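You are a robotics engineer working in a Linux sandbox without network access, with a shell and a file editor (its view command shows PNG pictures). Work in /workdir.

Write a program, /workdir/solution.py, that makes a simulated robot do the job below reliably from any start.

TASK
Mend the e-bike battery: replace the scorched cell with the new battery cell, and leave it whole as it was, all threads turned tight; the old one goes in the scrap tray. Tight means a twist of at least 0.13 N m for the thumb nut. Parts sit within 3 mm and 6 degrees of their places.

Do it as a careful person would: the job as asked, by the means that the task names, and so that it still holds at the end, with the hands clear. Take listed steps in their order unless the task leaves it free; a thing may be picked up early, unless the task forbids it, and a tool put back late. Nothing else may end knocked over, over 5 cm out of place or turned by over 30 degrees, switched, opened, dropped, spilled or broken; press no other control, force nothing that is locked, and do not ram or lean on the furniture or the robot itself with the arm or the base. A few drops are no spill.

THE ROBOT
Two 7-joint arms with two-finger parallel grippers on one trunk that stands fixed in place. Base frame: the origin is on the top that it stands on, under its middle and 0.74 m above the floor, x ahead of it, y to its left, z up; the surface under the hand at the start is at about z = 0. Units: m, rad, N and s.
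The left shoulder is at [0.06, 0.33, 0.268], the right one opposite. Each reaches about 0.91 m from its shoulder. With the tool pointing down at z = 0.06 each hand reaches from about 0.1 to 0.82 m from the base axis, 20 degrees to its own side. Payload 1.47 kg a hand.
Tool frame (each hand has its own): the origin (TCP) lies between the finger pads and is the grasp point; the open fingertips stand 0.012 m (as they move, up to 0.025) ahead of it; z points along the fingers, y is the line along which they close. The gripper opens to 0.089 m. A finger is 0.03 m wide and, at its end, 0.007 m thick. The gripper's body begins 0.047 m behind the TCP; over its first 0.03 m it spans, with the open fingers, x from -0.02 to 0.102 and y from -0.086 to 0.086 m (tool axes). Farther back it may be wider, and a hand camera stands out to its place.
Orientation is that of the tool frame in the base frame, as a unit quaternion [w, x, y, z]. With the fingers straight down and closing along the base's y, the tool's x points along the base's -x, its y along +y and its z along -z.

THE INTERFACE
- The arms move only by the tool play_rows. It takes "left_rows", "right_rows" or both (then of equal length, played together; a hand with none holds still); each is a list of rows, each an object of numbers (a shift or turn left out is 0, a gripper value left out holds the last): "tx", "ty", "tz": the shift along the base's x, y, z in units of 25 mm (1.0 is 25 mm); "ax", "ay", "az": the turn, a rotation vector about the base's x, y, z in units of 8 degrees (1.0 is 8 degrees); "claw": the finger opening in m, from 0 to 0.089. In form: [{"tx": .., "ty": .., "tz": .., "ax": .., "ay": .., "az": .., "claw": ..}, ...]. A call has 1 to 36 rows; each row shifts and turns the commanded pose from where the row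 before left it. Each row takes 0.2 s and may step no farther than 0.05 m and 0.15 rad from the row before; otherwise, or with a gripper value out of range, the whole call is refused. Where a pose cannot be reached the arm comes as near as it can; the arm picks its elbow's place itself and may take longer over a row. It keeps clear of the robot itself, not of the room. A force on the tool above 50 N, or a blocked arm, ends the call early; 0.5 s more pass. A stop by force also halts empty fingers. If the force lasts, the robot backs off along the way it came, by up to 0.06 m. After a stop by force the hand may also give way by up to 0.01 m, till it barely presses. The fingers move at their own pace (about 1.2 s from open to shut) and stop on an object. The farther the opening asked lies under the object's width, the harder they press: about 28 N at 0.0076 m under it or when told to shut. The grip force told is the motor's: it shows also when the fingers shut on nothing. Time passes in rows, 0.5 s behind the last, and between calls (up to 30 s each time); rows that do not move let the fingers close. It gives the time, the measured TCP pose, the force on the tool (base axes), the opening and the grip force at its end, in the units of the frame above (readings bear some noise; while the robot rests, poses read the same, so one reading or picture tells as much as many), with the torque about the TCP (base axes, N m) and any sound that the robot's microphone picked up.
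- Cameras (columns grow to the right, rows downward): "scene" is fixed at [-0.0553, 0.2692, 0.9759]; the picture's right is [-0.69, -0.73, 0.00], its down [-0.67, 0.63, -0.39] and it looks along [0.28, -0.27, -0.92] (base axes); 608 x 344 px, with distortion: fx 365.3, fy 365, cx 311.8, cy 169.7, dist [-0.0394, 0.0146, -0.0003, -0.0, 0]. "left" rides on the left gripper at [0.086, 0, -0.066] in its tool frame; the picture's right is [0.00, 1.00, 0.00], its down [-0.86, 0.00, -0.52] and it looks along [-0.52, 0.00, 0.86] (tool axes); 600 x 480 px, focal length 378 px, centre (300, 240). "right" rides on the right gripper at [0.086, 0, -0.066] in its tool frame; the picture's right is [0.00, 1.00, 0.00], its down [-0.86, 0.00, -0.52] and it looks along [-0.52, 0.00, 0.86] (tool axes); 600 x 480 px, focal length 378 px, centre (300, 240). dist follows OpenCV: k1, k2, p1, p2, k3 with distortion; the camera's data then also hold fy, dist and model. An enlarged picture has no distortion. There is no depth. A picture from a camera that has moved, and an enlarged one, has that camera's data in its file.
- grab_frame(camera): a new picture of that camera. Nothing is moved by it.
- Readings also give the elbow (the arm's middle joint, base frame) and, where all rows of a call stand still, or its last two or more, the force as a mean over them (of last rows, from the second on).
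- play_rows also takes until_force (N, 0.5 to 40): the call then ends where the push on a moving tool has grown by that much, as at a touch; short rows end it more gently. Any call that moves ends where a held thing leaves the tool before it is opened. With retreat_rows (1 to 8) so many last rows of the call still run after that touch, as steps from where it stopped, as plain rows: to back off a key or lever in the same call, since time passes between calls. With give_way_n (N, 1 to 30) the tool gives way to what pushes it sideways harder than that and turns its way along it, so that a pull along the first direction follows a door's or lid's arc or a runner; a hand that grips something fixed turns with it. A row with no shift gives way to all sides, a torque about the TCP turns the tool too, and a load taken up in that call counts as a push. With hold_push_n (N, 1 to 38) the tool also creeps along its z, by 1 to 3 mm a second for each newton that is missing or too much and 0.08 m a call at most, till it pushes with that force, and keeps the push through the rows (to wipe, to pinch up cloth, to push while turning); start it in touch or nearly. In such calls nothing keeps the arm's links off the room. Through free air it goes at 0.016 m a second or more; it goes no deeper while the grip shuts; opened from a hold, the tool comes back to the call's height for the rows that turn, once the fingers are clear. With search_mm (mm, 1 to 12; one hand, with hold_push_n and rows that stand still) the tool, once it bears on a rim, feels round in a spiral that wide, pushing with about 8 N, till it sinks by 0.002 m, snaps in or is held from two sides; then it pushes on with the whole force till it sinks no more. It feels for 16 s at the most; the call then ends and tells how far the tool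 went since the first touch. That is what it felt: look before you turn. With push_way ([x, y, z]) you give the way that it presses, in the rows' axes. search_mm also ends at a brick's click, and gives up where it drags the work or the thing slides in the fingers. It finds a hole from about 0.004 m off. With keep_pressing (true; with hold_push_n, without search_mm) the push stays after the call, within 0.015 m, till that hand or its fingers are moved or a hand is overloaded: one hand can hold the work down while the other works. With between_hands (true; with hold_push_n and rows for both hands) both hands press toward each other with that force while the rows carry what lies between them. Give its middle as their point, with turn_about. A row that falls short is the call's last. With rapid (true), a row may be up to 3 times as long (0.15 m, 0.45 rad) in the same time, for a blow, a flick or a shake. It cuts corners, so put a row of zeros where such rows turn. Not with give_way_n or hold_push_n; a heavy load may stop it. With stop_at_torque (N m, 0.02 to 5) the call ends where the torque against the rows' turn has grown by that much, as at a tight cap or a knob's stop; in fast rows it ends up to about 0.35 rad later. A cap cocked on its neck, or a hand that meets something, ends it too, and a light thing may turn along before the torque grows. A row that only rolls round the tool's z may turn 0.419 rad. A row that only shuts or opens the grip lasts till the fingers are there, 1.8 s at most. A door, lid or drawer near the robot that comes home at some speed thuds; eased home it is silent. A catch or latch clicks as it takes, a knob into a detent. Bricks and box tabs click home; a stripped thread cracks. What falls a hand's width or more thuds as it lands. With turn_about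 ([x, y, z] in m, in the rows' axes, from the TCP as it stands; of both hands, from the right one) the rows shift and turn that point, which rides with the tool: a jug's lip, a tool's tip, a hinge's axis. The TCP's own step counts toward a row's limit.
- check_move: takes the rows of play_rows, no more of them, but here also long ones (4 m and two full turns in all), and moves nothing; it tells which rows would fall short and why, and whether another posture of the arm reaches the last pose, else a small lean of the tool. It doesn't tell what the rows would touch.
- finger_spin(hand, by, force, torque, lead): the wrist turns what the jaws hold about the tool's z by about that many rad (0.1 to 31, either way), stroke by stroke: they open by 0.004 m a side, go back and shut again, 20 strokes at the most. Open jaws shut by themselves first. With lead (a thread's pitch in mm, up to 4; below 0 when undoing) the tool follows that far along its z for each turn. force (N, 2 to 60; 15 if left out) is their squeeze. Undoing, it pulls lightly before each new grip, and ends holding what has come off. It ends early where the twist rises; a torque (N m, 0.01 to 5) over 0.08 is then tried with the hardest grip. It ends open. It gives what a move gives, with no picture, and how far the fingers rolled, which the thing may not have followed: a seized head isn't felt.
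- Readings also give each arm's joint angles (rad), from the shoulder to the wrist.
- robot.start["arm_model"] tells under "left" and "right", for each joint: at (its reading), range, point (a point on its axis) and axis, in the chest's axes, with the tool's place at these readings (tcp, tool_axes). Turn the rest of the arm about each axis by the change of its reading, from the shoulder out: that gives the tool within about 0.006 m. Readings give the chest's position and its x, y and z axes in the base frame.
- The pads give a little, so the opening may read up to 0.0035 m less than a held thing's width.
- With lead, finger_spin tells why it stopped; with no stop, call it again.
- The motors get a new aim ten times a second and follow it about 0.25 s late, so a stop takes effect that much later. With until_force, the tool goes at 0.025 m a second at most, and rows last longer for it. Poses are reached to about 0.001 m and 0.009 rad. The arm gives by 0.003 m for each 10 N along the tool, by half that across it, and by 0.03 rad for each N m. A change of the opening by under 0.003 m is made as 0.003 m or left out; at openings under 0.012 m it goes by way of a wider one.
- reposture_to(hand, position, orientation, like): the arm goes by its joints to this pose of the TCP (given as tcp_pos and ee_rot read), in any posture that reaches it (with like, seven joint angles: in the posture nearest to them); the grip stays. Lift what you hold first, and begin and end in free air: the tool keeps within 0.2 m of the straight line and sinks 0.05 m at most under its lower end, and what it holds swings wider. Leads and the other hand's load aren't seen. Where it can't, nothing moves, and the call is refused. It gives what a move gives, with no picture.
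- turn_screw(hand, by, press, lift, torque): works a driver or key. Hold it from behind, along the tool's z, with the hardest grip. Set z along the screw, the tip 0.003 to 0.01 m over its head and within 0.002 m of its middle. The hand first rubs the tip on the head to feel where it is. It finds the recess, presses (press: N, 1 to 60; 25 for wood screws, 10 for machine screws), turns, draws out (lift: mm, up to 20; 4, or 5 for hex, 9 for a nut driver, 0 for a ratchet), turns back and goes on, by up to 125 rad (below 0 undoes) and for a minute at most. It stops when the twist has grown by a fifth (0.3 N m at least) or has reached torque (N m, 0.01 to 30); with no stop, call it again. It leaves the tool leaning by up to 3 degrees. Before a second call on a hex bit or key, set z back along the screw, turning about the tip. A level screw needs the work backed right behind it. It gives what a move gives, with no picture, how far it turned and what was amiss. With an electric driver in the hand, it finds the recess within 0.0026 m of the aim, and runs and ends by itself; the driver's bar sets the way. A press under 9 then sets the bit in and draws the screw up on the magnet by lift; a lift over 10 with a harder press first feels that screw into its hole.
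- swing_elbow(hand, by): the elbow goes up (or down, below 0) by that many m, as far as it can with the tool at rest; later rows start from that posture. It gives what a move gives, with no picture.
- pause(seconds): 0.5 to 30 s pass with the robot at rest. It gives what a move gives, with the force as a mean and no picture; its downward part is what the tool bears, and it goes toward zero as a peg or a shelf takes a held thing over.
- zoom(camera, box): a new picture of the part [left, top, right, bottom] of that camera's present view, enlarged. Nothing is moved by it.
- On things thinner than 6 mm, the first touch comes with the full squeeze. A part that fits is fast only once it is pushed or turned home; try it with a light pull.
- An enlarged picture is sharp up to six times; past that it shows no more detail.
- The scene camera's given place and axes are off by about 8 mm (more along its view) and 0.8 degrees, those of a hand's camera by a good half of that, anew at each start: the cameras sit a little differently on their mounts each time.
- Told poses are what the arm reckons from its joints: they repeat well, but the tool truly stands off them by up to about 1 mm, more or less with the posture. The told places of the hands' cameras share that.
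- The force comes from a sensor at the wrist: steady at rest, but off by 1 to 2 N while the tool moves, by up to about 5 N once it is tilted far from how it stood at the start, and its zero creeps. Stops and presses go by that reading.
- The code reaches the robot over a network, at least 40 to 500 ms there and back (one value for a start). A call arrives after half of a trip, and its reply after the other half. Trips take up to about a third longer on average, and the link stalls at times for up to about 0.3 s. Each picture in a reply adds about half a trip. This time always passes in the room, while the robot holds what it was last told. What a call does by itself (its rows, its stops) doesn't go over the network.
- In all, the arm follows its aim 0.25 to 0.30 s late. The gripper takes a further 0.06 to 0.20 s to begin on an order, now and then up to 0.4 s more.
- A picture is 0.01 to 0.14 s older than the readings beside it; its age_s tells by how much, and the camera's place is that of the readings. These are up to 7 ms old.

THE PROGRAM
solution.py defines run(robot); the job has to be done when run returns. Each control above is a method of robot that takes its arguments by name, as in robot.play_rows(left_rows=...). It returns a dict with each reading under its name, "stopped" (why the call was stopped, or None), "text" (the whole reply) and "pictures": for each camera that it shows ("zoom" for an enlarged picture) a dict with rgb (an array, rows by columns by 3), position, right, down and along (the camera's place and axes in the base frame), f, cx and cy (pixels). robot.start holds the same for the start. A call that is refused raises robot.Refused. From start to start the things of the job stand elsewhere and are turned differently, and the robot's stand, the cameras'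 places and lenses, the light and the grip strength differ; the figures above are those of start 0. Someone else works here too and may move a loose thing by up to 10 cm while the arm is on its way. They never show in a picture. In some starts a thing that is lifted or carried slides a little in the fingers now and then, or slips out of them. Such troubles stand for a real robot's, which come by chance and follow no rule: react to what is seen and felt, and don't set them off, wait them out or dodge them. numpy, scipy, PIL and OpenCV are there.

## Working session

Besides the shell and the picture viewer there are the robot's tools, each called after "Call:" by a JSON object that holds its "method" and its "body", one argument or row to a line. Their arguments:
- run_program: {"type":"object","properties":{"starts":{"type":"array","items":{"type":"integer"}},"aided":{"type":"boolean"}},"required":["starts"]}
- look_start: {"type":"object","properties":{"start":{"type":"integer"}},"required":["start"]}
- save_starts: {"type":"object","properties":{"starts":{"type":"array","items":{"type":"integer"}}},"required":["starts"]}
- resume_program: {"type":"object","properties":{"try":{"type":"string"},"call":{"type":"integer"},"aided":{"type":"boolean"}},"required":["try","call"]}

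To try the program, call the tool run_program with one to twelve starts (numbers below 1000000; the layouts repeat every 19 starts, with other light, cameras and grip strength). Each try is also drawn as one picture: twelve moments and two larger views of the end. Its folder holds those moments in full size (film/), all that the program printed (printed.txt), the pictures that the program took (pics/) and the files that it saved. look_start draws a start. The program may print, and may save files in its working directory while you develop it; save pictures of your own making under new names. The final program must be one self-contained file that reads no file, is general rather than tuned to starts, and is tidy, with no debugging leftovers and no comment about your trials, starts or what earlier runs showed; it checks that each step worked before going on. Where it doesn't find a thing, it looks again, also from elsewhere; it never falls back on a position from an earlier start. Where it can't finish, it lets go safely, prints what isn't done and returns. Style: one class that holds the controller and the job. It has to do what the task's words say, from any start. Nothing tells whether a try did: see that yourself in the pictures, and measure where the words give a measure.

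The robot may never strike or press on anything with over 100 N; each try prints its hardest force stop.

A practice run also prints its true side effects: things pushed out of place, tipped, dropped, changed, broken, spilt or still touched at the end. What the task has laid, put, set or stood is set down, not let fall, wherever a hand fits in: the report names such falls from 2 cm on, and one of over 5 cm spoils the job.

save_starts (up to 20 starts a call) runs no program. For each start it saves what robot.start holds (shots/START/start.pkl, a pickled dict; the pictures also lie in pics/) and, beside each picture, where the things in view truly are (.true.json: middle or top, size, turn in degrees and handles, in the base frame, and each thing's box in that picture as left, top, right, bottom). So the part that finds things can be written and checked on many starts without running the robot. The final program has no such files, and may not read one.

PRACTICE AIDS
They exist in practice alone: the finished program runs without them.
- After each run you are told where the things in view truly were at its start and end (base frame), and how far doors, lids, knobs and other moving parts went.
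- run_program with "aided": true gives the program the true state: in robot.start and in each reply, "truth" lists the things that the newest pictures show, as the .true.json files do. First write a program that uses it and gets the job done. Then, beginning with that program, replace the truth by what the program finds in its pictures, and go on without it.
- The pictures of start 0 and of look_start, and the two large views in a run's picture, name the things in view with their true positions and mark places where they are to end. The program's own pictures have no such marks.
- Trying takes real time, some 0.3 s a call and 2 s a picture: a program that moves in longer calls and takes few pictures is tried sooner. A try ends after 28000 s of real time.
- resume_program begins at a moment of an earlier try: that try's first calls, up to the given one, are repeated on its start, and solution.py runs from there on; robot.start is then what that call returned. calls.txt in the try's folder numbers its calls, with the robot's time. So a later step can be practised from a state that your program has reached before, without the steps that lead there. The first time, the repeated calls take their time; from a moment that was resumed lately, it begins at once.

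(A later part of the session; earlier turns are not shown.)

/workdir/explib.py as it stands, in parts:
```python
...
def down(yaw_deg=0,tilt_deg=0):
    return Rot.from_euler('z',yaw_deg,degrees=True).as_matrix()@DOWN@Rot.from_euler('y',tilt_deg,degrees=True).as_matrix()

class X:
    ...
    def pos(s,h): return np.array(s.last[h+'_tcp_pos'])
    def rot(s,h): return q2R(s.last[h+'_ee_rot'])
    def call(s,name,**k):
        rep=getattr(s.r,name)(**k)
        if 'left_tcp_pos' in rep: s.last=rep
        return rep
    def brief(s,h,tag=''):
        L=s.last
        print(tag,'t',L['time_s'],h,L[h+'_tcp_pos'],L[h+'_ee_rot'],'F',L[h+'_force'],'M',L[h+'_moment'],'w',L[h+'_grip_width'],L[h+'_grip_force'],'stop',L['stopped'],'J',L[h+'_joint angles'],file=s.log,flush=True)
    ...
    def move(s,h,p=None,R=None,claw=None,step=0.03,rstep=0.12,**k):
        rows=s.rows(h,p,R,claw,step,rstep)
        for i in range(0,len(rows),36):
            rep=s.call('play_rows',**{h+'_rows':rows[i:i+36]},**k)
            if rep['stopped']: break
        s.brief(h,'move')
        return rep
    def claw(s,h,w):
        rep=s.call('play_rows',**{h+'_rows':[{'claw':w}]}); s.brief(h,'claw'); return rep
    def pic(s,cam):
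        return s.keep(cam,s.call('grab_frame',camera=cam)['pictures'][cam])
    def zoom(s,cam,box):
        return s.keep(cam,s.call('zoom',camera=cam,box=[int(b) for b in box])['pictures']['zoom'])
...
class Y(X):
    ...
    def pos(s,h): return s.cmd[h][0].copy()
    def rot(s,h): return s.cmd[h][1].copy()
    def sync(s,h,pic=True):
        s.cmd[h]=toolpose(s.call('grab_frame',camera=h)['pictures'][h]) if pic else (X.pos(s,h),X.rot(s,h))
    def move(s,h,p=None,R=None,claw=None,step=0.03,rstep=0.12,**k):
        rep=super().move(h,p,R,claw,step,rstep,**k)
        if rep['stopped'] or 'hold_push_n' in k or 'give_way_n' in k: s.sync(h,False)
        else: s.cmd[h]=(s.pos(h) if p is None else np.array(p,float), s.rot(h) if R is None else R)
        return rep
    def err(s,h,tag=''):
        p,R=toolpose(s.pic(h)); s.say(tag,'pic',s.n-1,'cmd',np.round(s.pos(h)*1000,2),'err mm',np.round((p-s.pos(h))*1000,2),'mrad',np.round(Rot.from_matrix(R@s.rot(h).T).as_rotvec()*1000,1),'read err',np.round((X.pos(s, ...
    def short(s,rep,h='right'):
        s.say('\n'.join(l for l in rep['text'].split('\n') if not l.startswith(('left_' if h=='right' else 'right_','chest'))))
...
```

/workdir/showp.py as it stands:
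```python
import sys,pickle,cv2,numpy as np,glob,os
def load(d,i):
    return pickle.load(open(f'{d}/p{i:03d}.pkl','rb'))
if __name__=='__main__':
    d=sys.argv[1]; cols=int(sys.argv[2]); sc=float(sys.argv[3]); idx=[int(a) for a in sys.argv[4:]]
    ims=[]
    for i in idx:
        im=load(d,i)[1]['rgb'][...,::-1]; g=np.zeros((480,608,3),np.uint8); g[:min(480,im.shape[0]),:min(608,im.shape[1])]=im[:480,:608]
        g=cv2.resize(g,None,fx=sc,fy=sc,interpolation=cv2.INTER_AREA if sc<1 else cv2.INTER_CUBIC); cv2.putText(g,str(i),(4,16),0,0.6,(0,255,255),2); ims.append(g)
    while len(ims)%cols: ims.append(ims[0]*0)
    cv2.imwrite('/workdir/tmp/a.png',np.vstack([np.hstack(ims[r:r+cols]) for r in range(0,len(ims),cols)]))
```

```bash
cd /workdir; cut -c1-230 runs/010_start3/log.txt | sed 's/ J \[.*//' ; ls runs/010_start3/*.pkl | wc -l
```

```text
stroke 0 want 0.1197 t 350.5 right [0.2749, 0.2671, 0.12] [0.002, 0.0, 1.0, -0.003] F [-0.5, 0.5, 0.6] M [-0.07, -0.07, 0.0] w 0.0203 28.0 stop None
  true z 0.12028118461446961
move t 351.9 right [0.2749, 0.2673, 0.1234] [0.002, 0.001, 1.0, -0.001] F [-0.1, -0.2, 0.6] M [0.03, -0.03, -0.02] w 0.0203 27.7 stop None
 pic 0 cmd [275.12 267.5  123.28] err mm [ 0.12 -0.17  0.13] mrad [ 0.3 -0.4 -1.1] read err [-0.34 -0.03 -0.01]
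move t 354.2 right [0.275, 0.2675, 0.1428] [0.002, 0.001, 1.0, -0.002] F [0.0, 0.2, 0.2] M [-0.03, 0.0, -0.02] w 0.0203 28.0 stop None
 pic 1 cmd [275.12 267.5  143.28] err mm [ 0.21  0.07 -0.48] mrad [-0.2 -0.2 -1.4] read err [-0.33 -0.07 -0.  ]
move t 358.1 right [0.2753, 0.2675, 0.17] [0.003, 0.706, 0.708, 0.001] F [-0.1, 0.0, 0.0] M [-0.02, -0.01, -0.01] w 0.0203 27.9 stop None
 pic 2 cmd [275.3 267.  170. ] err mm [ 0.15  0.49 -0.15] mrad [-1.7 -4.5  4.1] read err [-0.15  0.01  0.15]
creep pic 3 cmd [275.3 267.  170.4] err mm [-0.13  0.41 -0.64] mrad [ 1.6 -0.8 -4.4] read err [-0.27  0.19  0.24]
creep pic 4 cmd [275.3 267.  170.8] err mm [ 0.19  0.62 -0.99] mrad [ 3.4  0.3 -1.1] read err [-0.09 -0.22 -0.11]
creep pic 5 cmd [275.3 267.  171.2] err mm [ 0.58  0.84 -1.01] mrad [ 3.5  0.1 -6. ] read err [-0.18 -0.14  0.11]
move t 370.6 right [0.1999, -0.1497, 0.1689] [-0.002, 0.707, 0.707, 0.001] F [0.2, 0.5, 0.3] M [-0.07, 0.03, -0.01] w 0.0203 27.7 stop None
move t 372.9 right [0.2002, -0.1499, 0.0389] [-0.001, 0.708, 0.706, 0.002] F [-0.2, 0.4, 0.3] M [-0.06, -0.05, -0.01] w 0.0203 28.0 stop None
move t 375.3 right [0.2005, -0.1497, 0.0269] [-0.001, 0.708, 0.706, 0.001] F [0.2, 0.2, 0.4] M [-0.03, 0.02, -0.01] w 0.0203 27.5 stop stopped in row 8 (right hand): the force on the tool changed by as much as was asked; the comma
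 pic 6 cmd [ 200.5 -149.7   26.9] err mm [-0.2   0.12 -0.06] mrad [-1.   0.6  2.2] read err [ 0.2  -0.12  0.06]
claw t 376.9 right [0.2003, -0.1497, 0.0268] [-0.001, 0.707, 0.707, 0.001] F [0.0, 0.2, 0.5] M [-0.04, 0.01, 0.0] w 0.0343 0.0 stop None
move t 378.1 right [0.1997, -0.15, 0.0669] [-0.001, 0.707, 0.707, 0.002] F [0.0, 0.4, 0.3] M [-0.07, 0.0, -0.02] w 0.0343 0.0 stop None
 pic 7 cmd [ 200.5 -149.7   66.9] err mm [-0.09 -0.15 -0.2 ] mrad [-0.5 -0.3  2.7] read err [-0.71 -0.15  0.2 ]
move t 380.1 right [0.1997, -0.1504, 0.1699] [0.001, 0.708, 0.706, 0.001] F [-0.4, -0.2, 0.1] M [0.01, -0.08, 0.0] w 0.0343 0.1 stop None
move t 383.1 right [0.2747, 0.1303, 0.1695] [0.002, 0.707, 0.707, -0.001] F [-0.1, 0.2, 0.0] M [-0.04, -0.01, 0.0] w 0.0406 0.0 stop None
 pic 8 cmd [275.3 130.  170. ] err mm [0.04 0.08 0.09] mrad [-3.4 -3.1 -0.7] read err [-0.64  0.22 -0.59]
move t 384.8 right [0.2738, 0.1304, 0.1152] [0.002, 0.707, 0.707, 0.0] F [0.2, 0.4, 0.7] M [-0.05, 0.04, 0.0] w 0.0406 0.2 stop None
 pic 9 cmd [275.3 130.  115. ] err mm [-0.48  0.04  0.14] mrad [-3.9 -3.7 -0.2] read err [-1.02  0.36  0.06]
move t 386.8 right [0.2746, 0.1304, 0.1051] [0.002, 0.707, 0.707, 0.0] F [-0.1, 0.2, 0.3] M [-0.04, 0.0, 0.0] w 0.0406 0.1 stop None
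 pic 10 cmd [275.3 130.  105.5] err mm [-0.2   0.53 -0.04] mrad [-4.1 -3.2 -0.1] read err [-0.5  -0.13 -0.36]
claw t 388.7 right [0.2745, 0.1306, 0.1056] [0.002, 0.707, 0.707, 0.0] F [-0.1, 0.4, 0.7] M [-0.05, -0.01, 0.0] w 0.0242 27.7 stop None
 pic 11 cmd [275.3 130.  105.5] err mm [-0.17  0.67  0.2 ] mrad [-3.5 -3.5 -0. ] read err [-0.63 -0.07 -0.1 ]
move t 391.4 right [0.2746, 0.1296, 0.1253] [0.002, 0.707, 0.707, 0.0] F [-0.2, 0.2, -0.5] M [-0.02, -0.02, -0.01] w 0.0242 28.0 stop None
 pic 12 cmd [275.3 130.  125. ] err mm [-0.35 -0.23  0.4 ] mrad [-3.5 -3.2 -0.7] read err [-0.35 -0.17 -0.1 ]
move t 392.9 right [0.2742, 0.13, 0.17] [0.002, 0.707, 0.707, 0.0] F [-0.3, 0.5, -0.6] M [-0.08, -0.05, -0.01] w 0.0242 28.0 stop None
 pic 13 cmd [275.3 130.  170. ] err mm [-0.66 -0.02  0.18] mrad [-3.2 -3.  -0.6] read err [-0.44  0.02 -0.18]
move t 397.4 right [0.4998, -0.2412, 0.1701] [0.0, 1.0, 0.0, -0.002] F [-0.1, 0.3, 0.2] M [-0.05, -0.02, -0.01] w 0.0242 27.9 stop None
 pic 15 cmd [ 500. -240.  170.] err mm [-0.26 -0.5   0.2 ] mrad [-2.1  2.4  0.7] read err [ 0.06 -0.7  -0.1 ]
move t 399.9 right [0.4997, -0.2403, 0.0398] [0.001, 1.0, 0.001, -0.001] F [-0.1, 0.3, 0.1] M [-0.05, -0.01, 0.01] w 0.0242 28.0 stop None
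move t 402.3 right [0.4998, -0.2406, 0.0275] [0.001, 1.0, 0.001, -0.002] F [-0.5, 0.1, 0.6] M [-0.02, -0.18, -0.01] w 0.0242 27.8 stop stopped in row 8 (right hand): the force on the tool changed by as much as was asked; the comma
 pic 16 cmd [ 499.8 -240.6   27.5] err mm [ 0.45  0.14 -0.11] mrad [ 0.2 -1.8 -0.3] read err [-0.45 -0.14  0.11]
claw t 404.0 right [0.4999, -0.2405, 0.0274] [0.001, 1.0, 0.001, -0.001] F [-0.1, 0.5, 0.2] M [-0.07, -0.02, 0.0] w 0.0402 0.0 stop None
move t 405.2 right [0.4993, -0.2405, 0.0668] [0.001, 1.0, 0.001, -0.001] F [-0.2, 0.5, 0.1] M [-0.07, -0.03, -0.01] w 0.0402 0.1 stop None
 pic 17 cmd [ 499.8 -240.6   67.5] err mm [-0.15  0.14 -0.41] mrad [ 0.1 -1.8 -0.4] read err [-0.35 -0.04 -0.29]
move t 407.2 right [0.4989, -0.2396, 0.1694] [0.0, 1.0, 0.001, 0.002] F [-0.1, 0.3, 0.2] M [-0.04, -0.02, -0.01] w 0.0402 0.0 stop None
 pic 18 cmd [ 500. -240.  170.] err mm [-0.4   0.68 -0.76] mrad [-1.4 -3.   1.4] read err [-0.7  -0.28  0.16]
move t 411.4 right [0.2744, 0.1426, 0.1693] [0.0, 0.706, 0.708, 0.0] F [-0.1, -0.2, 0.2] M [0.01, 0.0, 0.0] w 0.0402 0.0 stop None
 pic 19 cmd [275.3 142.  170. ] err mm [-0.23  0.71 -0.58] mrad [-1.4  1.3  0.7] read err [-0.67 -0.11 -0.12]
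move t 413.0 right [0.2746, 0.1433, 0.1194] [0.0, 0.707, 0.707, -0.001] F [-0.2, 0.6, 0.9] M [-0.09, -0.03, 0.0] w 0.0402 0.1 stop None
 pic 20 cmd [275.3 142.  120. ] err mm [-0.37  1.12 -0.39] mrad [-1.3  1.   0. ] read err [-0.33  0.18 -0.21]
move t 415.7 right [0.2751, 0.1425, 0.0799] [0.0, 0.707, 0.707, -0.001] F [0.0, 0.6, 0.6] M [-0.09, 0.01, -0.01] w 0.0402 0.1 stop None
 pic 21 cmd [275.3 142.   80. ] err mm [ 0.03  0.72 -0.09] mrad [-1.3  1.2  0.1] read err [-0.23 -0.22 -0.01]
claw t 417.6 right [0.275, 0.1424, 0.0798] [-0.001, 0.707, 0.707, -0.001] F [0.2, 0.0, 0.6] M [-0.01, 0.04, -0.01] w 0.0207 28.4 stop None
 pic 22 cmd [275.3 142.   80. ] err mm [ 0.03  0.62 -0.19] mrad [-1.3  1.2  0.2] read err [-0.33 -0.22 -0.01]
move t 419.4 right [0.2746, 0.1428, 0.0834] [-0.001, 0.707, 0.707, -0.001] F [-0.3, 0.5, -0.2] M [-0.08, -0.05, -0.01] w 0.0207 27.0 stop None
move t 420.6 right [0.2747, 0.143, 0.0875] [0.0, 0.707, 0.707, 0.0] F [-0.2, 0.4, -0.4] M [-0.05, -0.04, 0.0] w 0.0207 28.2 stop None
move t 421.9 right [0.2746, 0.1427, 0.0916] [0.0, 0.707, 0.707, 0.0] F [-0.1, 0.7, -0.2] M [-0.13, -0.05, -0.02] w 0.0207 28.6 stop None
move t 423.3 right [0.2748, 0.1425, 0.0958] [0.0, 0.707, 0.707, 0.0] F [0.1, 0.4, -0.3] M [-0.06, 0.02, 0.0] w 0.0207 27.9 stop None
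move t 424.7 right [0.2748, 0.1425, 0.0993] [0.0, 0.707, 0.707, 0.0] F [0.3, 0.5, -0.2] M [-0.07, 0.04, 0.0] w 0.0207 27.7 stop None
move t 427.1 right [0.274, 0.1426, 0.1796] [0.0, 0.707, 0.707, 0.0] F [0.1, 0.6, -0.1] M [-0.1, 0.01, 0.0] w 0.0207 27.5 stop None
 pic 23 cmd [275.3 142.  180. ] err mm [-0.67  1.01 -0.38] mrad [-1.4  1.2  0.2] read err [-0.63 -0.41 -0.02]
25
```

```bash
cd /workdir; python3 showp.py runs/010_start3 4 0.66 0 1 6 7 8 9 11 13 16 17 18 19 20 22 23 24
```

```text
(no output)
```

View /workdir/tmp/a.png

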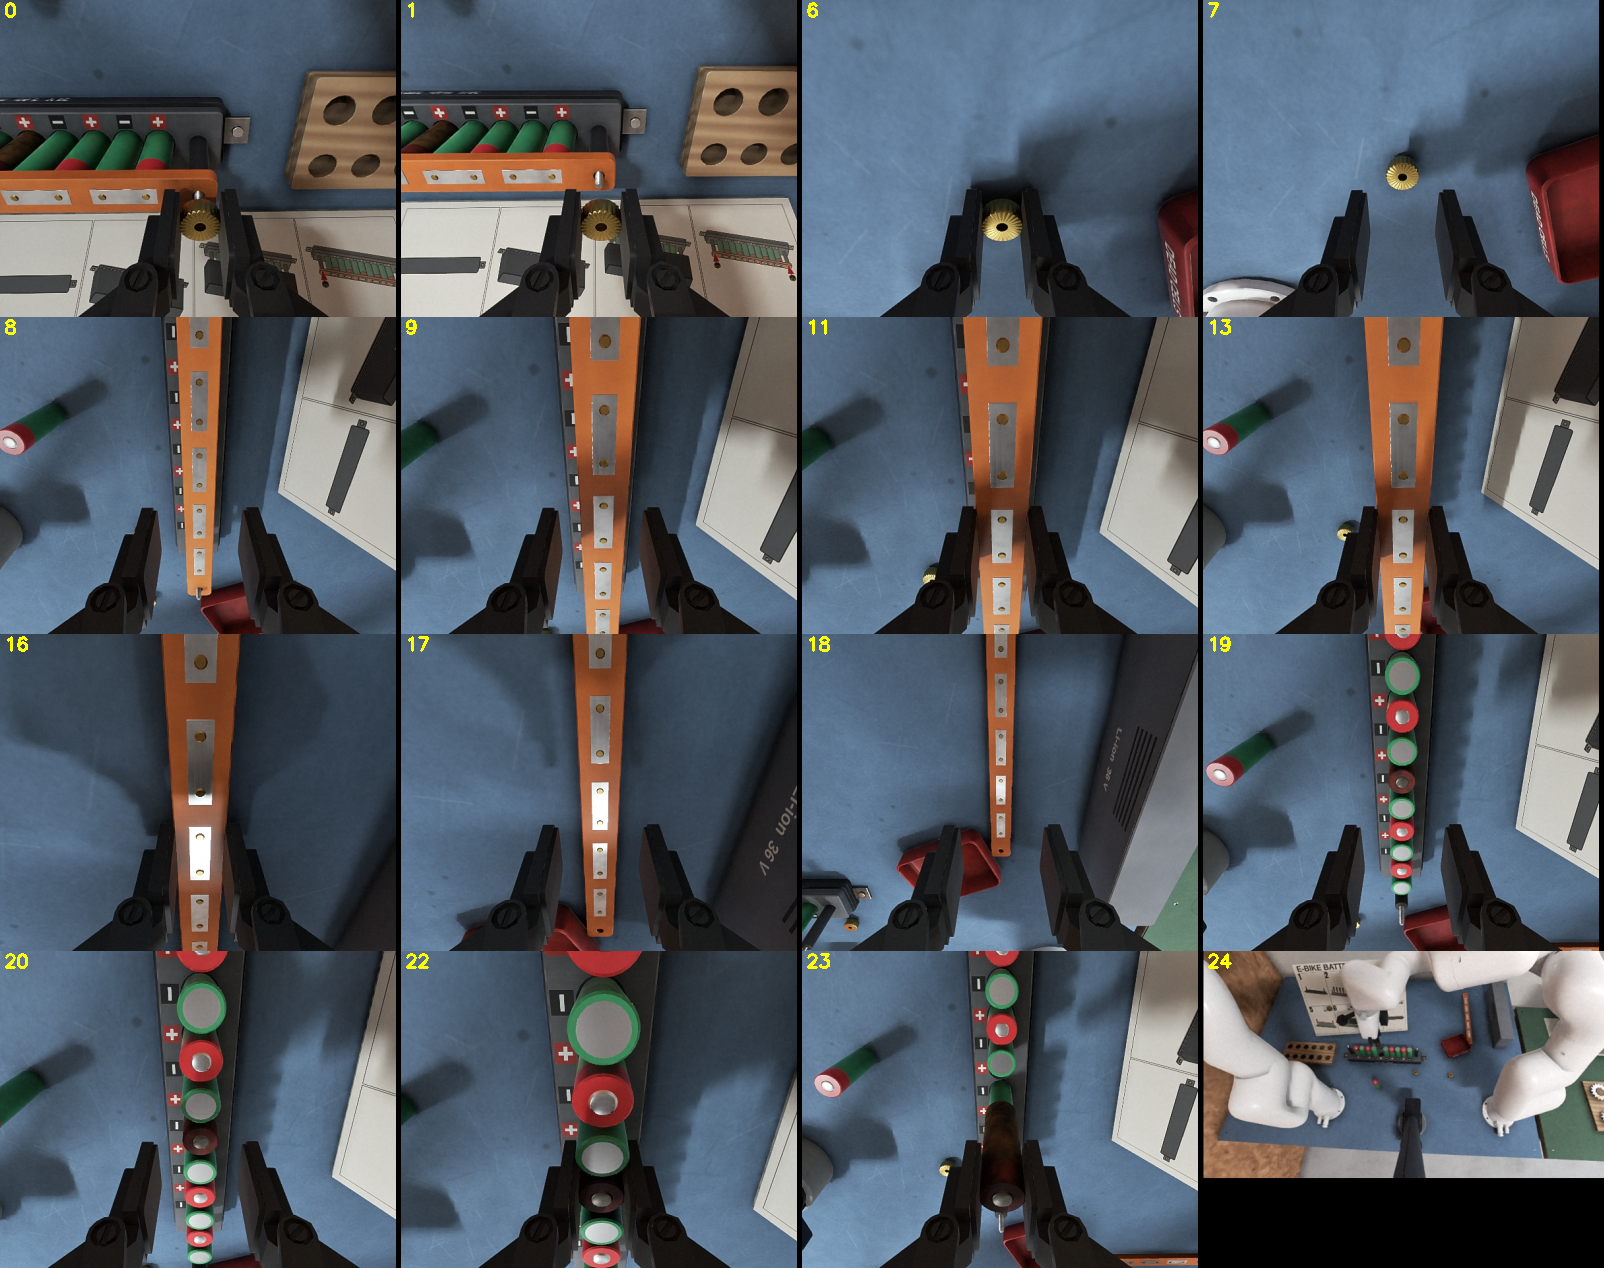

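```bash
cd /workdir; tail -3 runs/010_start3/calls.txt
cat > solution.py <<'EOF'
import sys, os
sys.path.insert(0,'/workdir')
from explib import *
def turn(a,dz=0,step=0.4):
    n=int(np.ceil(abs(a)/step)); return [{'az':float(np.degrees(a/n)/8),'tz':dz/n/0.025} for _ in range(n)]
def run(robot):
    x=Y(robot); x.sync('right')
    H='right'
    c=np.array([0.275,0.13,0]); n=c+[0.0003,0.137,0]
    t=np.array([0.337,-0.177,0])
    x.move(H,t+[0,0,0.18],down(-90)); x.err(H)
    x.move(H,t+[0,0,0.085],down(-90),step=0.02)
    x.move(H,t+[0,0,0.065],down(-90),step=0.002,until_force=3); x.err(H)
    x.claw(H,0.04); x.move(H,t+[0,0,0.12]); x.err(H)
    x.move(H,t+[0,0,0.18],down(-90))
    a=np.array([0.136,0.144,0])
    x.move(H,a+[0,0,0.18],down(-90)); x.err(H)
    x.move(H,a+[0,0,0.12],down(-90)); x.err(H)
    x.move(H,a+[0,0,0.07],down(-90),step=0.005,until_force=4); x.err(H)
    x.claw(H,0.0); x.err(H)
    x.move(H,a+[0,0,0.18],down(-90)); x.err(H)
    s=c+[0.0003,0.012,0]
    x.move(H,s+[0,0,0.18],down(-90)); x.err(H)
    x.move(H,s+[0,0,0.155],down(-90)); x.err(H)
    x.move(H,s+[0,0,0.07],down(-90),step=0.003,until_force=4); x.err(H)
    if x.pos(H)[2]>0.083: return
    x.claw(H,0.04); x.move(H,s+[0,0,0.17]); x.err(H)
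    b=np.array([0.5,-0.2405,0])
    x.move(H,b+[0,0,0.17],down(-180)); x.err(H)
    x.move(H,b+[0,0,0.04],down(-180),step=0.02)
    x.move(H,b+[0,0,0.0275],down(-180),step=0.002,until_force=3); x.err(H)
    x.claw(H,0.0); x.err(H)
    x.move(H,b+[0,0,0.17],down(-180)); x.err(H)
    x.move(H,c+[0.0003,0,0.17],down(-90)); x.err(H)
    x.move(H,c+[0.0003,0,0.127],down(-90),step=0.02); x.err(H)
    x.move(H,c+[0.0003,0,0.10],down(-90),step=0.002,until_force=3); x.err(H); x.pic('scene')
    if x.pos(H)[2]>0.107: return
    x.claw(H,0.04); x.move(H,c+[0,0,0.17]); x.err(H)
    a=np.array([0.2003,-0.1497,0])
    x.move(H,a+[0,0,0.17],down(-90),claw=0.034); x.move(H,a+[0,0,0.04],step=0.02);x.move(H,a+[0,0,0.0269],step=0.002,until_force=3); x.err(H)
    x.claw(H,0.0); x.err(H)
    x.move(H,a+[0,0,0.17],down(-90))
    x.move(H,n+[0,0,0.17],down(0)); x.err(H)
    x.move(H,n+[0,0,0.132],down(0),step=0.02); x.err(H)
    x.move(H,n+[0,0,0.112],down(0),step=0.001,until_force=3); x.err(H); x.zoom(H,[225,240,375,360])
EOF
```

```text
148 427.1 s play_rows
149 427.4 s grab_frame
150 427.7 s grab_frame
```

Call:
{"method": "resume_program", "body": {
  "try": "010_start3",
  "call": 150,
  "aided": true
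}}

```text
start 3: the program ran to its end; ended at 515 s after 62 calls; force stops 0; side effects: pack nut0 is still touched; picture: runs/011_start3/film.png
truly, at the start (base frame, m): battery cell middle [0.136, 0.144, 0.035], turned -12.0 degrees; battery cover middle [0.275, 0.13, 0.06], turned -90.0 degrees; pack scrap top [0.337, -0.177, 0.004], turned -66.0 degrees; battery leaflet middle [0.462, 0.264, 0.133], turned -89.0 degrees; cell block middle [0.275, 0.46, 0.011], turned -90.0 degrees; scrap tray middle [0.337, -0.177, 0.013], turned -66.0 degrees
truly, at the end (base frame, m):
```

```bash
cd /workdir; cut -c1-200 runs/011_start3/log.txt | sed 's/ J \[.*//; s/ read err.*//' | grep -v "stop None" ; grep -n "claw" runs/011_start3/log.txt | cut -c1-170; ls runs/011_start3/*.pkl | wc -l; tail -3 runs/011_start3/calls.txt;  python3 showp.py runs/011_start3 4 0.66 1 2 4 6 9 10 11 14 17 18 20 22 24 25 26 27
```

```text
 pic 0 cmd [ 337. -177.  180.] err mm [ 0.43 -0.26  0.02] mrad [2.1 0.1 0.3]
move t 435.5 right [0.3376, -0.1766, 0.0757] [-0.001, 0.707, 0.707, 0.0] F [-0.2, 0.5, 0.9] M [-0.11, -0.02, -0.01] w 0.0207 28.1 stop stopped in row 7 (right hand): the force on the tool changed by a
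 pic 1 cmd [ 337.6 -176.6   75.7] err mm [ 0.25 -0.04  0.19] mrad [ 1.  -1.7  0.4]
 pic 2 cmd [ 337. -177.  120.] err mm [-0.28 -0.24  0.3 ] mrad [ 0.9 -1.7 -0. ]
 pic 3 cmd [136. 144. 180.] err mm [-0.24 -0.37 -0.07] mrad [ 2.  -0.6  0.3]
 pic 4 cmd [136. 144. 120.] err mm [-0.82 -0.31  0.08] mrad [ 1.4 -0.4  0.6]
 pic 5 cmd [136. 144.  70.] err mm [-0.53 -0.79 -0.34] mrad [ 1.6 -0.2  0.6]
 pic 6 cmd [136. 144.  70.] err mm [-0.45 -0.87 -0.27] mrad [ 1.9 -0.1  0.5]
 pic 7 cmd [136. 144. 180.] err mm [-0.61 -0.79  0.06] mrad [ 1.6 -0.8  0.4]
 pic 8 cmd [275.3 142.  180. ] err mm [ 0.17 -0.87 -0.27] mrad [ 1.9 -0.5  0.5]
 pic 9 cmd [275.3 142.  155. ] err mm [-0.27 -0.68 -0.06] mrad [ 1.9 -1.   0.8]
move t 462.8 right [0.2746, 0.1414, 0.0777] [-0.001, 0.707, 0.707, 0.0] F [0.4, -0.1, 0.9] M [-0.09, 0.06, 0.0] w 0.0203 27.9 stop stopped in row 29 (right hand): the force on the tool changed by as m
 pic 10 cmd [274.6 141.4  77.7] err mm [ 0.57  0.37 -0.09] mrad [-0.4 -1.5  0.7]
 pic 11 cmd [275.3 142.  170. ] err mm [0.71 0.8  0.17] mrad [ 0.1 -1.7  1. ]
 pic 12 cmd [ 500.  -240.5  170. ] err mm [1.34 0.28 0.08] mrad [-4.6  1.   2.5]
 pic 13 cmd [ 500.  -240.5   27.5] err mm [ 0.84  0.18 -0.22] mrad [-4.8  0.9  3.4]
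 pic 14 cmd [ 500.  -240.5   27.5] err mm [ 0.82  0.14 -0.19] mrad [-5.   1.3  3.8]
 pic 15 cmd [ 500.  -240.5  170. ] err mm [ 0.72  0.29 -0.2 ] mrad [-4.8  1.2  3.4]
 pic 16 cmd [275.3 130.  170. ] err mm [ 0.71  0.32 -0.21] mrad [ 4.8 -7.4  0.2]
 pic 17 cmd [275.3 130.  127. ] err mm [1.   0.5  0.07] mrad [ 1.5 -4.8 -1.4]
move t 489.0 right [0.2756, 0.1306, 0.1055] [0.002, 0.708, 0.706, 0.001] F [0.2, 0.6, 1.1] M [-0.3, 0.03, -0.02] w 0.0242 27.7 stop stopped in row 14 (right hand): the force on the tool changed by as 
 pic 18 cmd [275.6 130.6 105.5] err mm [ 0.42  0.29 -0.16] mrad [-0.3 -0.1  2. ]
 pic 20 cmd [275. 130. 170.] err mm [-0.29 -0.5  -0.57] mrad [-0.1 -0.1  1.9]
 pic 21 cmd [ 200.3 -149.7   26.9] err mm [-0.29 -0.59 -0.61] mrad [4.7 3.1 0.2]
 pic 22 cmd [ 200.3 -149.7   26.9] err mm [-0.18 -0.58 -0.62] mrad [4.9 2.8 0.1]
 pic 23 cmd [275.3 267.  170. ] err mm [ 0.06 -0.07 -0.61] mrad [0.3 3.6 0.2]
 pic 24 cmd [275.3 267.  132. ] err mm [ 0.23 -0.09 -0.65] mrad [ 0.5  4.1 -0.2]
move t 514.2 right [0.2759, 0.2668, 0.1182] [-0.002, 0.0, 1.0, 0.0] F [0.2, 0.5, 0.1] M [-0.05, -0.05, -0.01] w 0.0203 27.7 stop stopped in row 14 (right hand): the force on the tool changed by as muc
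 pic 25 cmd [275.9 266.8 118.2] err mm [ 0.33 -0.02  0.28] mrad [ 0.4 -1.5 -0.6]
6:claw t 437.5 right [0.3376, -0.1775, 0.0759] [-0.001, 0.707, 0.707, 0.001] F [-0.2, 0.2, 0.3] M [-0.04, -0.03, -0.01] w 0.0398 0.0 stop None J [-0.016, -0.257, 0.555, 2
16:claw t 450.5 right [0.1352, 0.1433, 0.0697] [-0.001, 0.707, 0.707, 0.0] F [0.6, 0.7, 0.5] M [-0.11, 0.09, -0.01] w 0.0203 28.2 stop None J [0.469, 0.475, 0.976, 2.171,
26:claw t 464.6 right [0.2745, 0.1415, 0.0777] [-0.001, 0.707, 0.707, 0.0] F [-0.1, 0.4, 0.4] M [-0.08, 0.0, 0.0] w 0.0398 0.1 stop None J [0.295, 0.569, 0.923, 2.004, -0
34:claw t 477.1 right [0.5008, -0.2405, 0.0271] [0.003, 1.0, 0.002, -0.001] F [0.3, 0.6, 0.8] M [-0.07, -0.13, 0.01] w 0.0242 27.6 stop None J [-0.445, 0.374, 0.625, 2.30
44:claw t 491.1 right [0.2756, 0.1305, 0.1054] [0.002, 0.708, 0.706, 0.001] F [0.5, 0.3, 0.0] M [-0.05, 0.08, -0.01] w 0.0402 0.0 stop None J [0.215, 0.496, 1.0, 2.03, -0
51:claw t 502.4 right [0.1997, -0.1503, 0.0264] [-0.003, 0.707, 0.707, 0.001] F [0.3, 0.2, 0.1] M [-0.03, 0.05, -0.01] w 0.0203 28.1 stop None J [0.45, -0.387, 0.658, 3.0
27
210 514.2 s play_rows
211 514.4 s grab_frame
212 514.8 s zoomTraceback (most recent call last):
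  File "/workdir/showp.py", line 8, in <module>
    im=load(d,i)[1]['rgb'][...,::-1]; g=np.zeros((480,608,3),np.uint8); g[:min(480,im.shape[0]),:min(608,im.shape[1])]=im[:480,:608]
       ~~~~^^^^^
  File "/workdir/showp.py", line 3, in load
    return pickle.load(open(f'{d}/p{i:03d}.pkl','rb'))
                       ~~~~^^^^^^^^^^^^^^^^^^^^^^^^^^
FileNotFoundError: [Errno 2] No such file or directory: 'runs/011_start3/p027.pkl'
```

View /workdir/tmp/a.png

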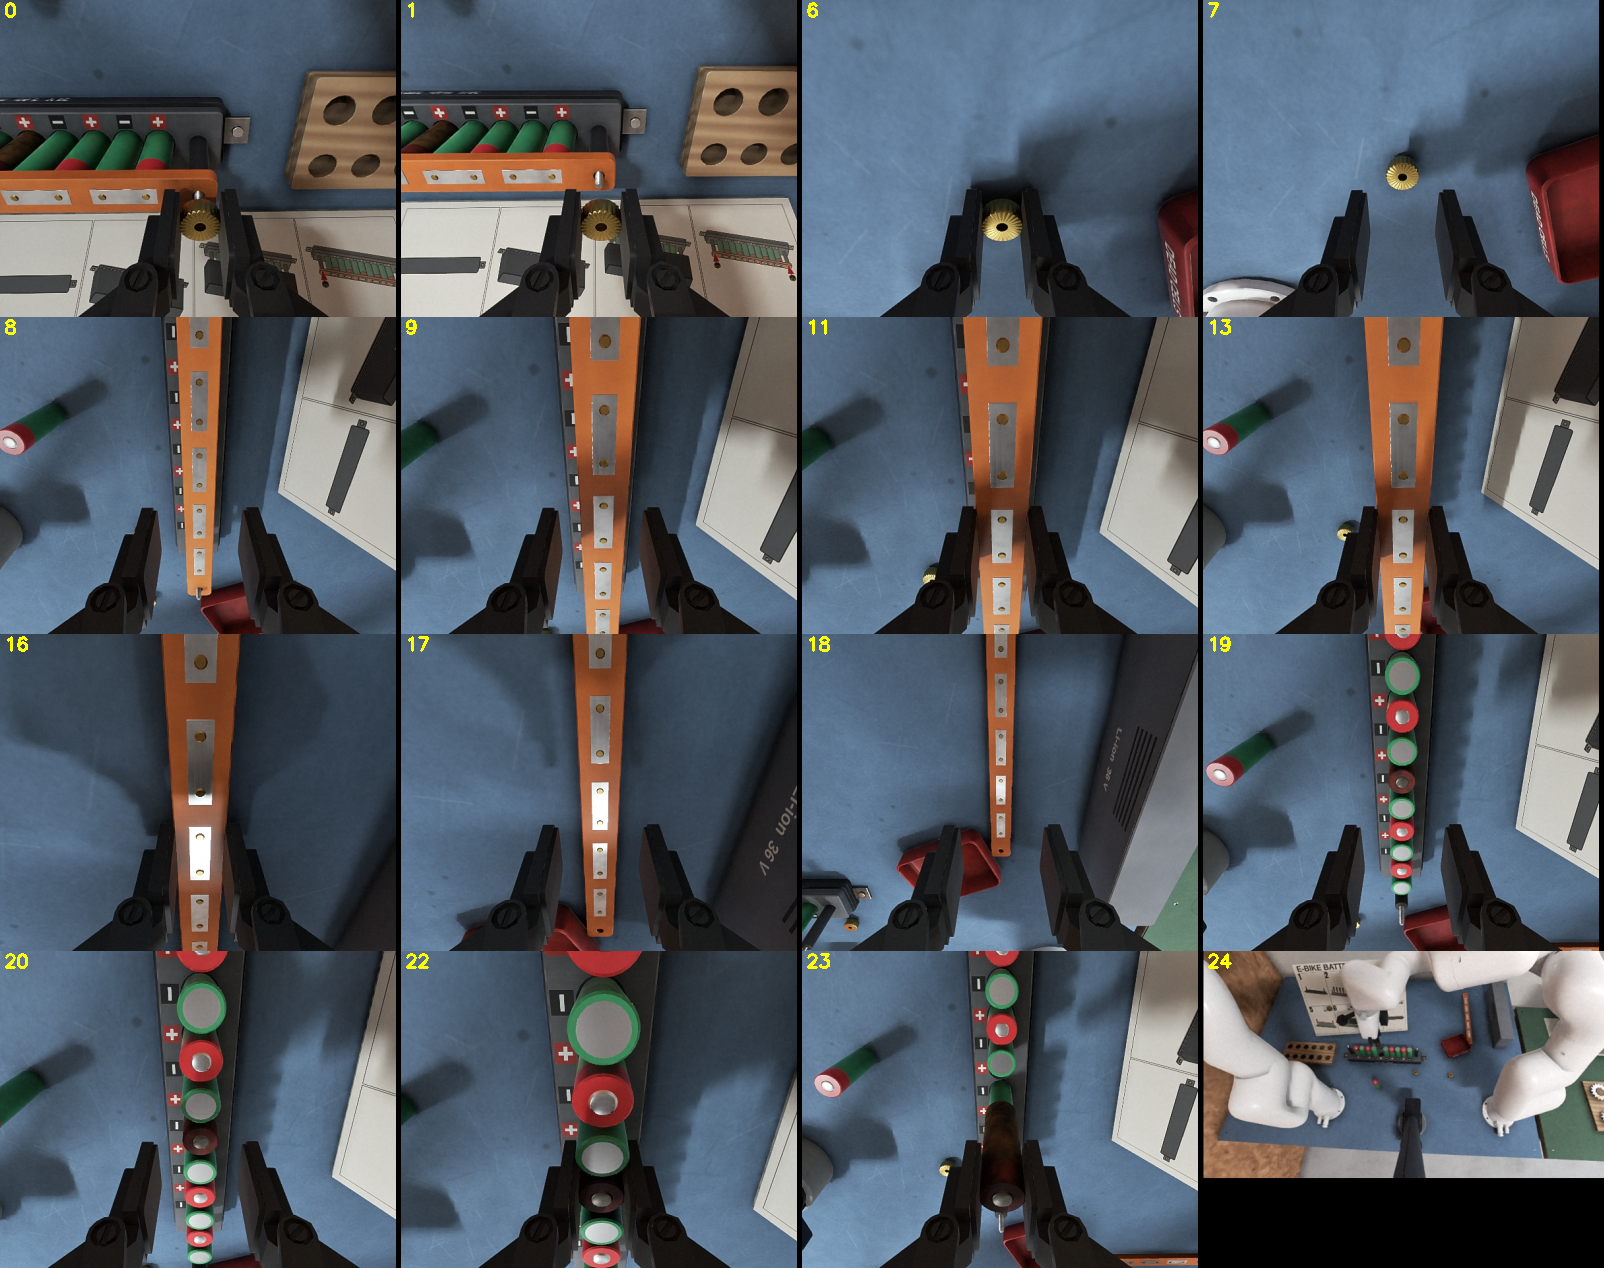

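```bash
cd /workdir; python3 showp.py runs/011_start3 4 0.6 2 4 6 9 11 14 17 18 20 22 25 26
```

```text
(no output)
```

View /workdir/tmp/a.png

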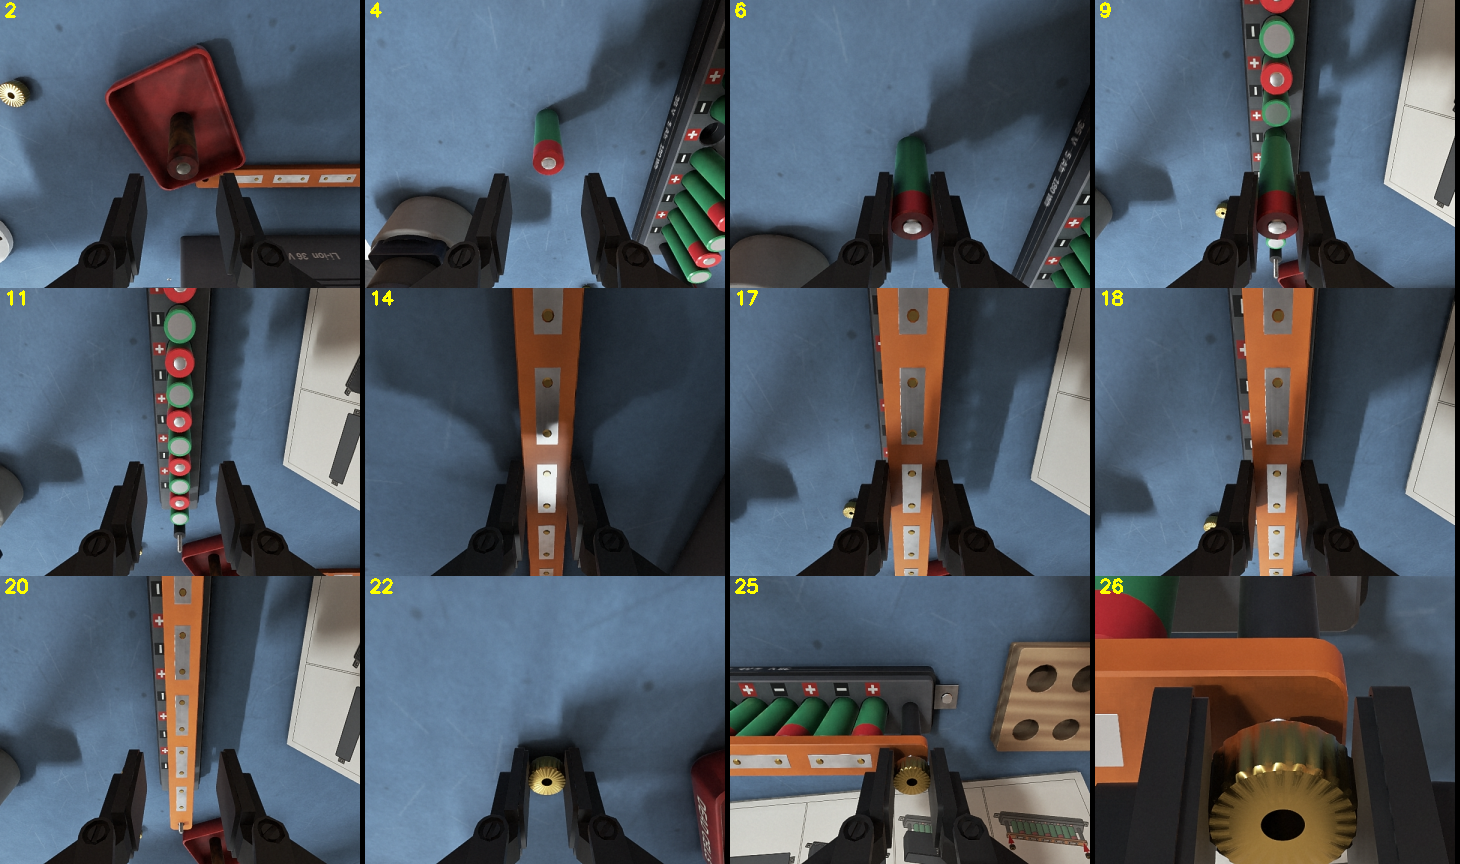

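```bash
cd /workdir; cat > solution.py <<'EOF'
import sys, os
sys.path.insert(0,'/workdir')
from explib import *
def turn(a,dz=0,step=0.4):
    n=int(np.ceil(abs(a)/step)); return [{'az':float(np.degrees(a/n)/8),'tz':dz/n/0.025} for _ in range(n)]
def yaw(x):
    R=X.rot(x,'right'); return np.degrees(np.arctan2(-R[1,0],-R[0,0]))
def run(robot):
    x=Y(robot); x.sync('right')
    H='right'
    z=0.1182
    for k in range(16):
        rep=x.call('play_rows',right_rows=turn(-np.pi,-0.0004-(0.0008 if k==0 else 0)),stop_at_torque=0.1); z-=0.0004
        x.brief(H,'stroke %d want %.4f yaw %.1f'%(k,z,yaw(x)))
        if rep['stopped']: x.short(rep); break
        if k==1:
            x.sync(H); p=x.pos(H); x.move(H,p+[0,0,0.002]); x.move(H,p)
        zz=X.pos(x,H)[2]
        x.call('play_rows',right_rows=[{'claw':0.028}]+turn(np.pi,z-zz)+[{}]+[{'claw':0.0}]); x.brief(H,'  back')
    x.sync(H); x.err(H); x.zoom(H,[225,240,375,360])
    y=yaw(x); 
    if y>30: y-=360
    x.claw(H,0.028); x.move(H,[0.2755,0.267,0.114],down(0),rstep=0.4); x.claw(H,0); 
    rep=x.call('pause',seconds=1); x.brief(H,'zero')
    for k in range(30):
        rep=x.call('play_rows',right_rows=turn(-0.05)+[{},{},{}]); x.brief(H,'tight %d yaw %.1f %s'%(k,yaw(x),rep.get('sound')))
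        if 'crack' in rep['text'] or 'sound' in rep['text']: x.short(rep)
    x.sync(H); x.err(H); x.zoom(H,[225,240,375,360])
    x.claw(H,0.034); x.move(H,x.pos(H)+[0,0,0.06]); x.pic('scene')
EOF
```

```text
(no output)
```

Call:
{"method": "resume_program", "body": {
  "try": "011_start3",
  "call": 212,
  "aided": true
}}

```text
start 3: the program ran to its end; ended at 656 s after 72 calls; force stops 0; side effects: none; picture: runs/012_start3/film.png
truly, at the start (base frame, m): battery cell middle [0.136, 0.144, 0.035], turned -12.0 degrees; battery cover middle [0.275, 0.13, 0.06], turned -90.0 degrees; pack scrap top [0.337, -0.177, 0.004], turned -66.0 degrees; battery leaflet middle [0.462, 0.264, 0.133], turned -89.0 degrees; cell block middle [0.275, 0.46, 0.011], turned -90.0 degrees; scrap tray middle [0.337, -0.177, 0.013], turned -66.0 degrees
truly, at the end (base frame, m):
```

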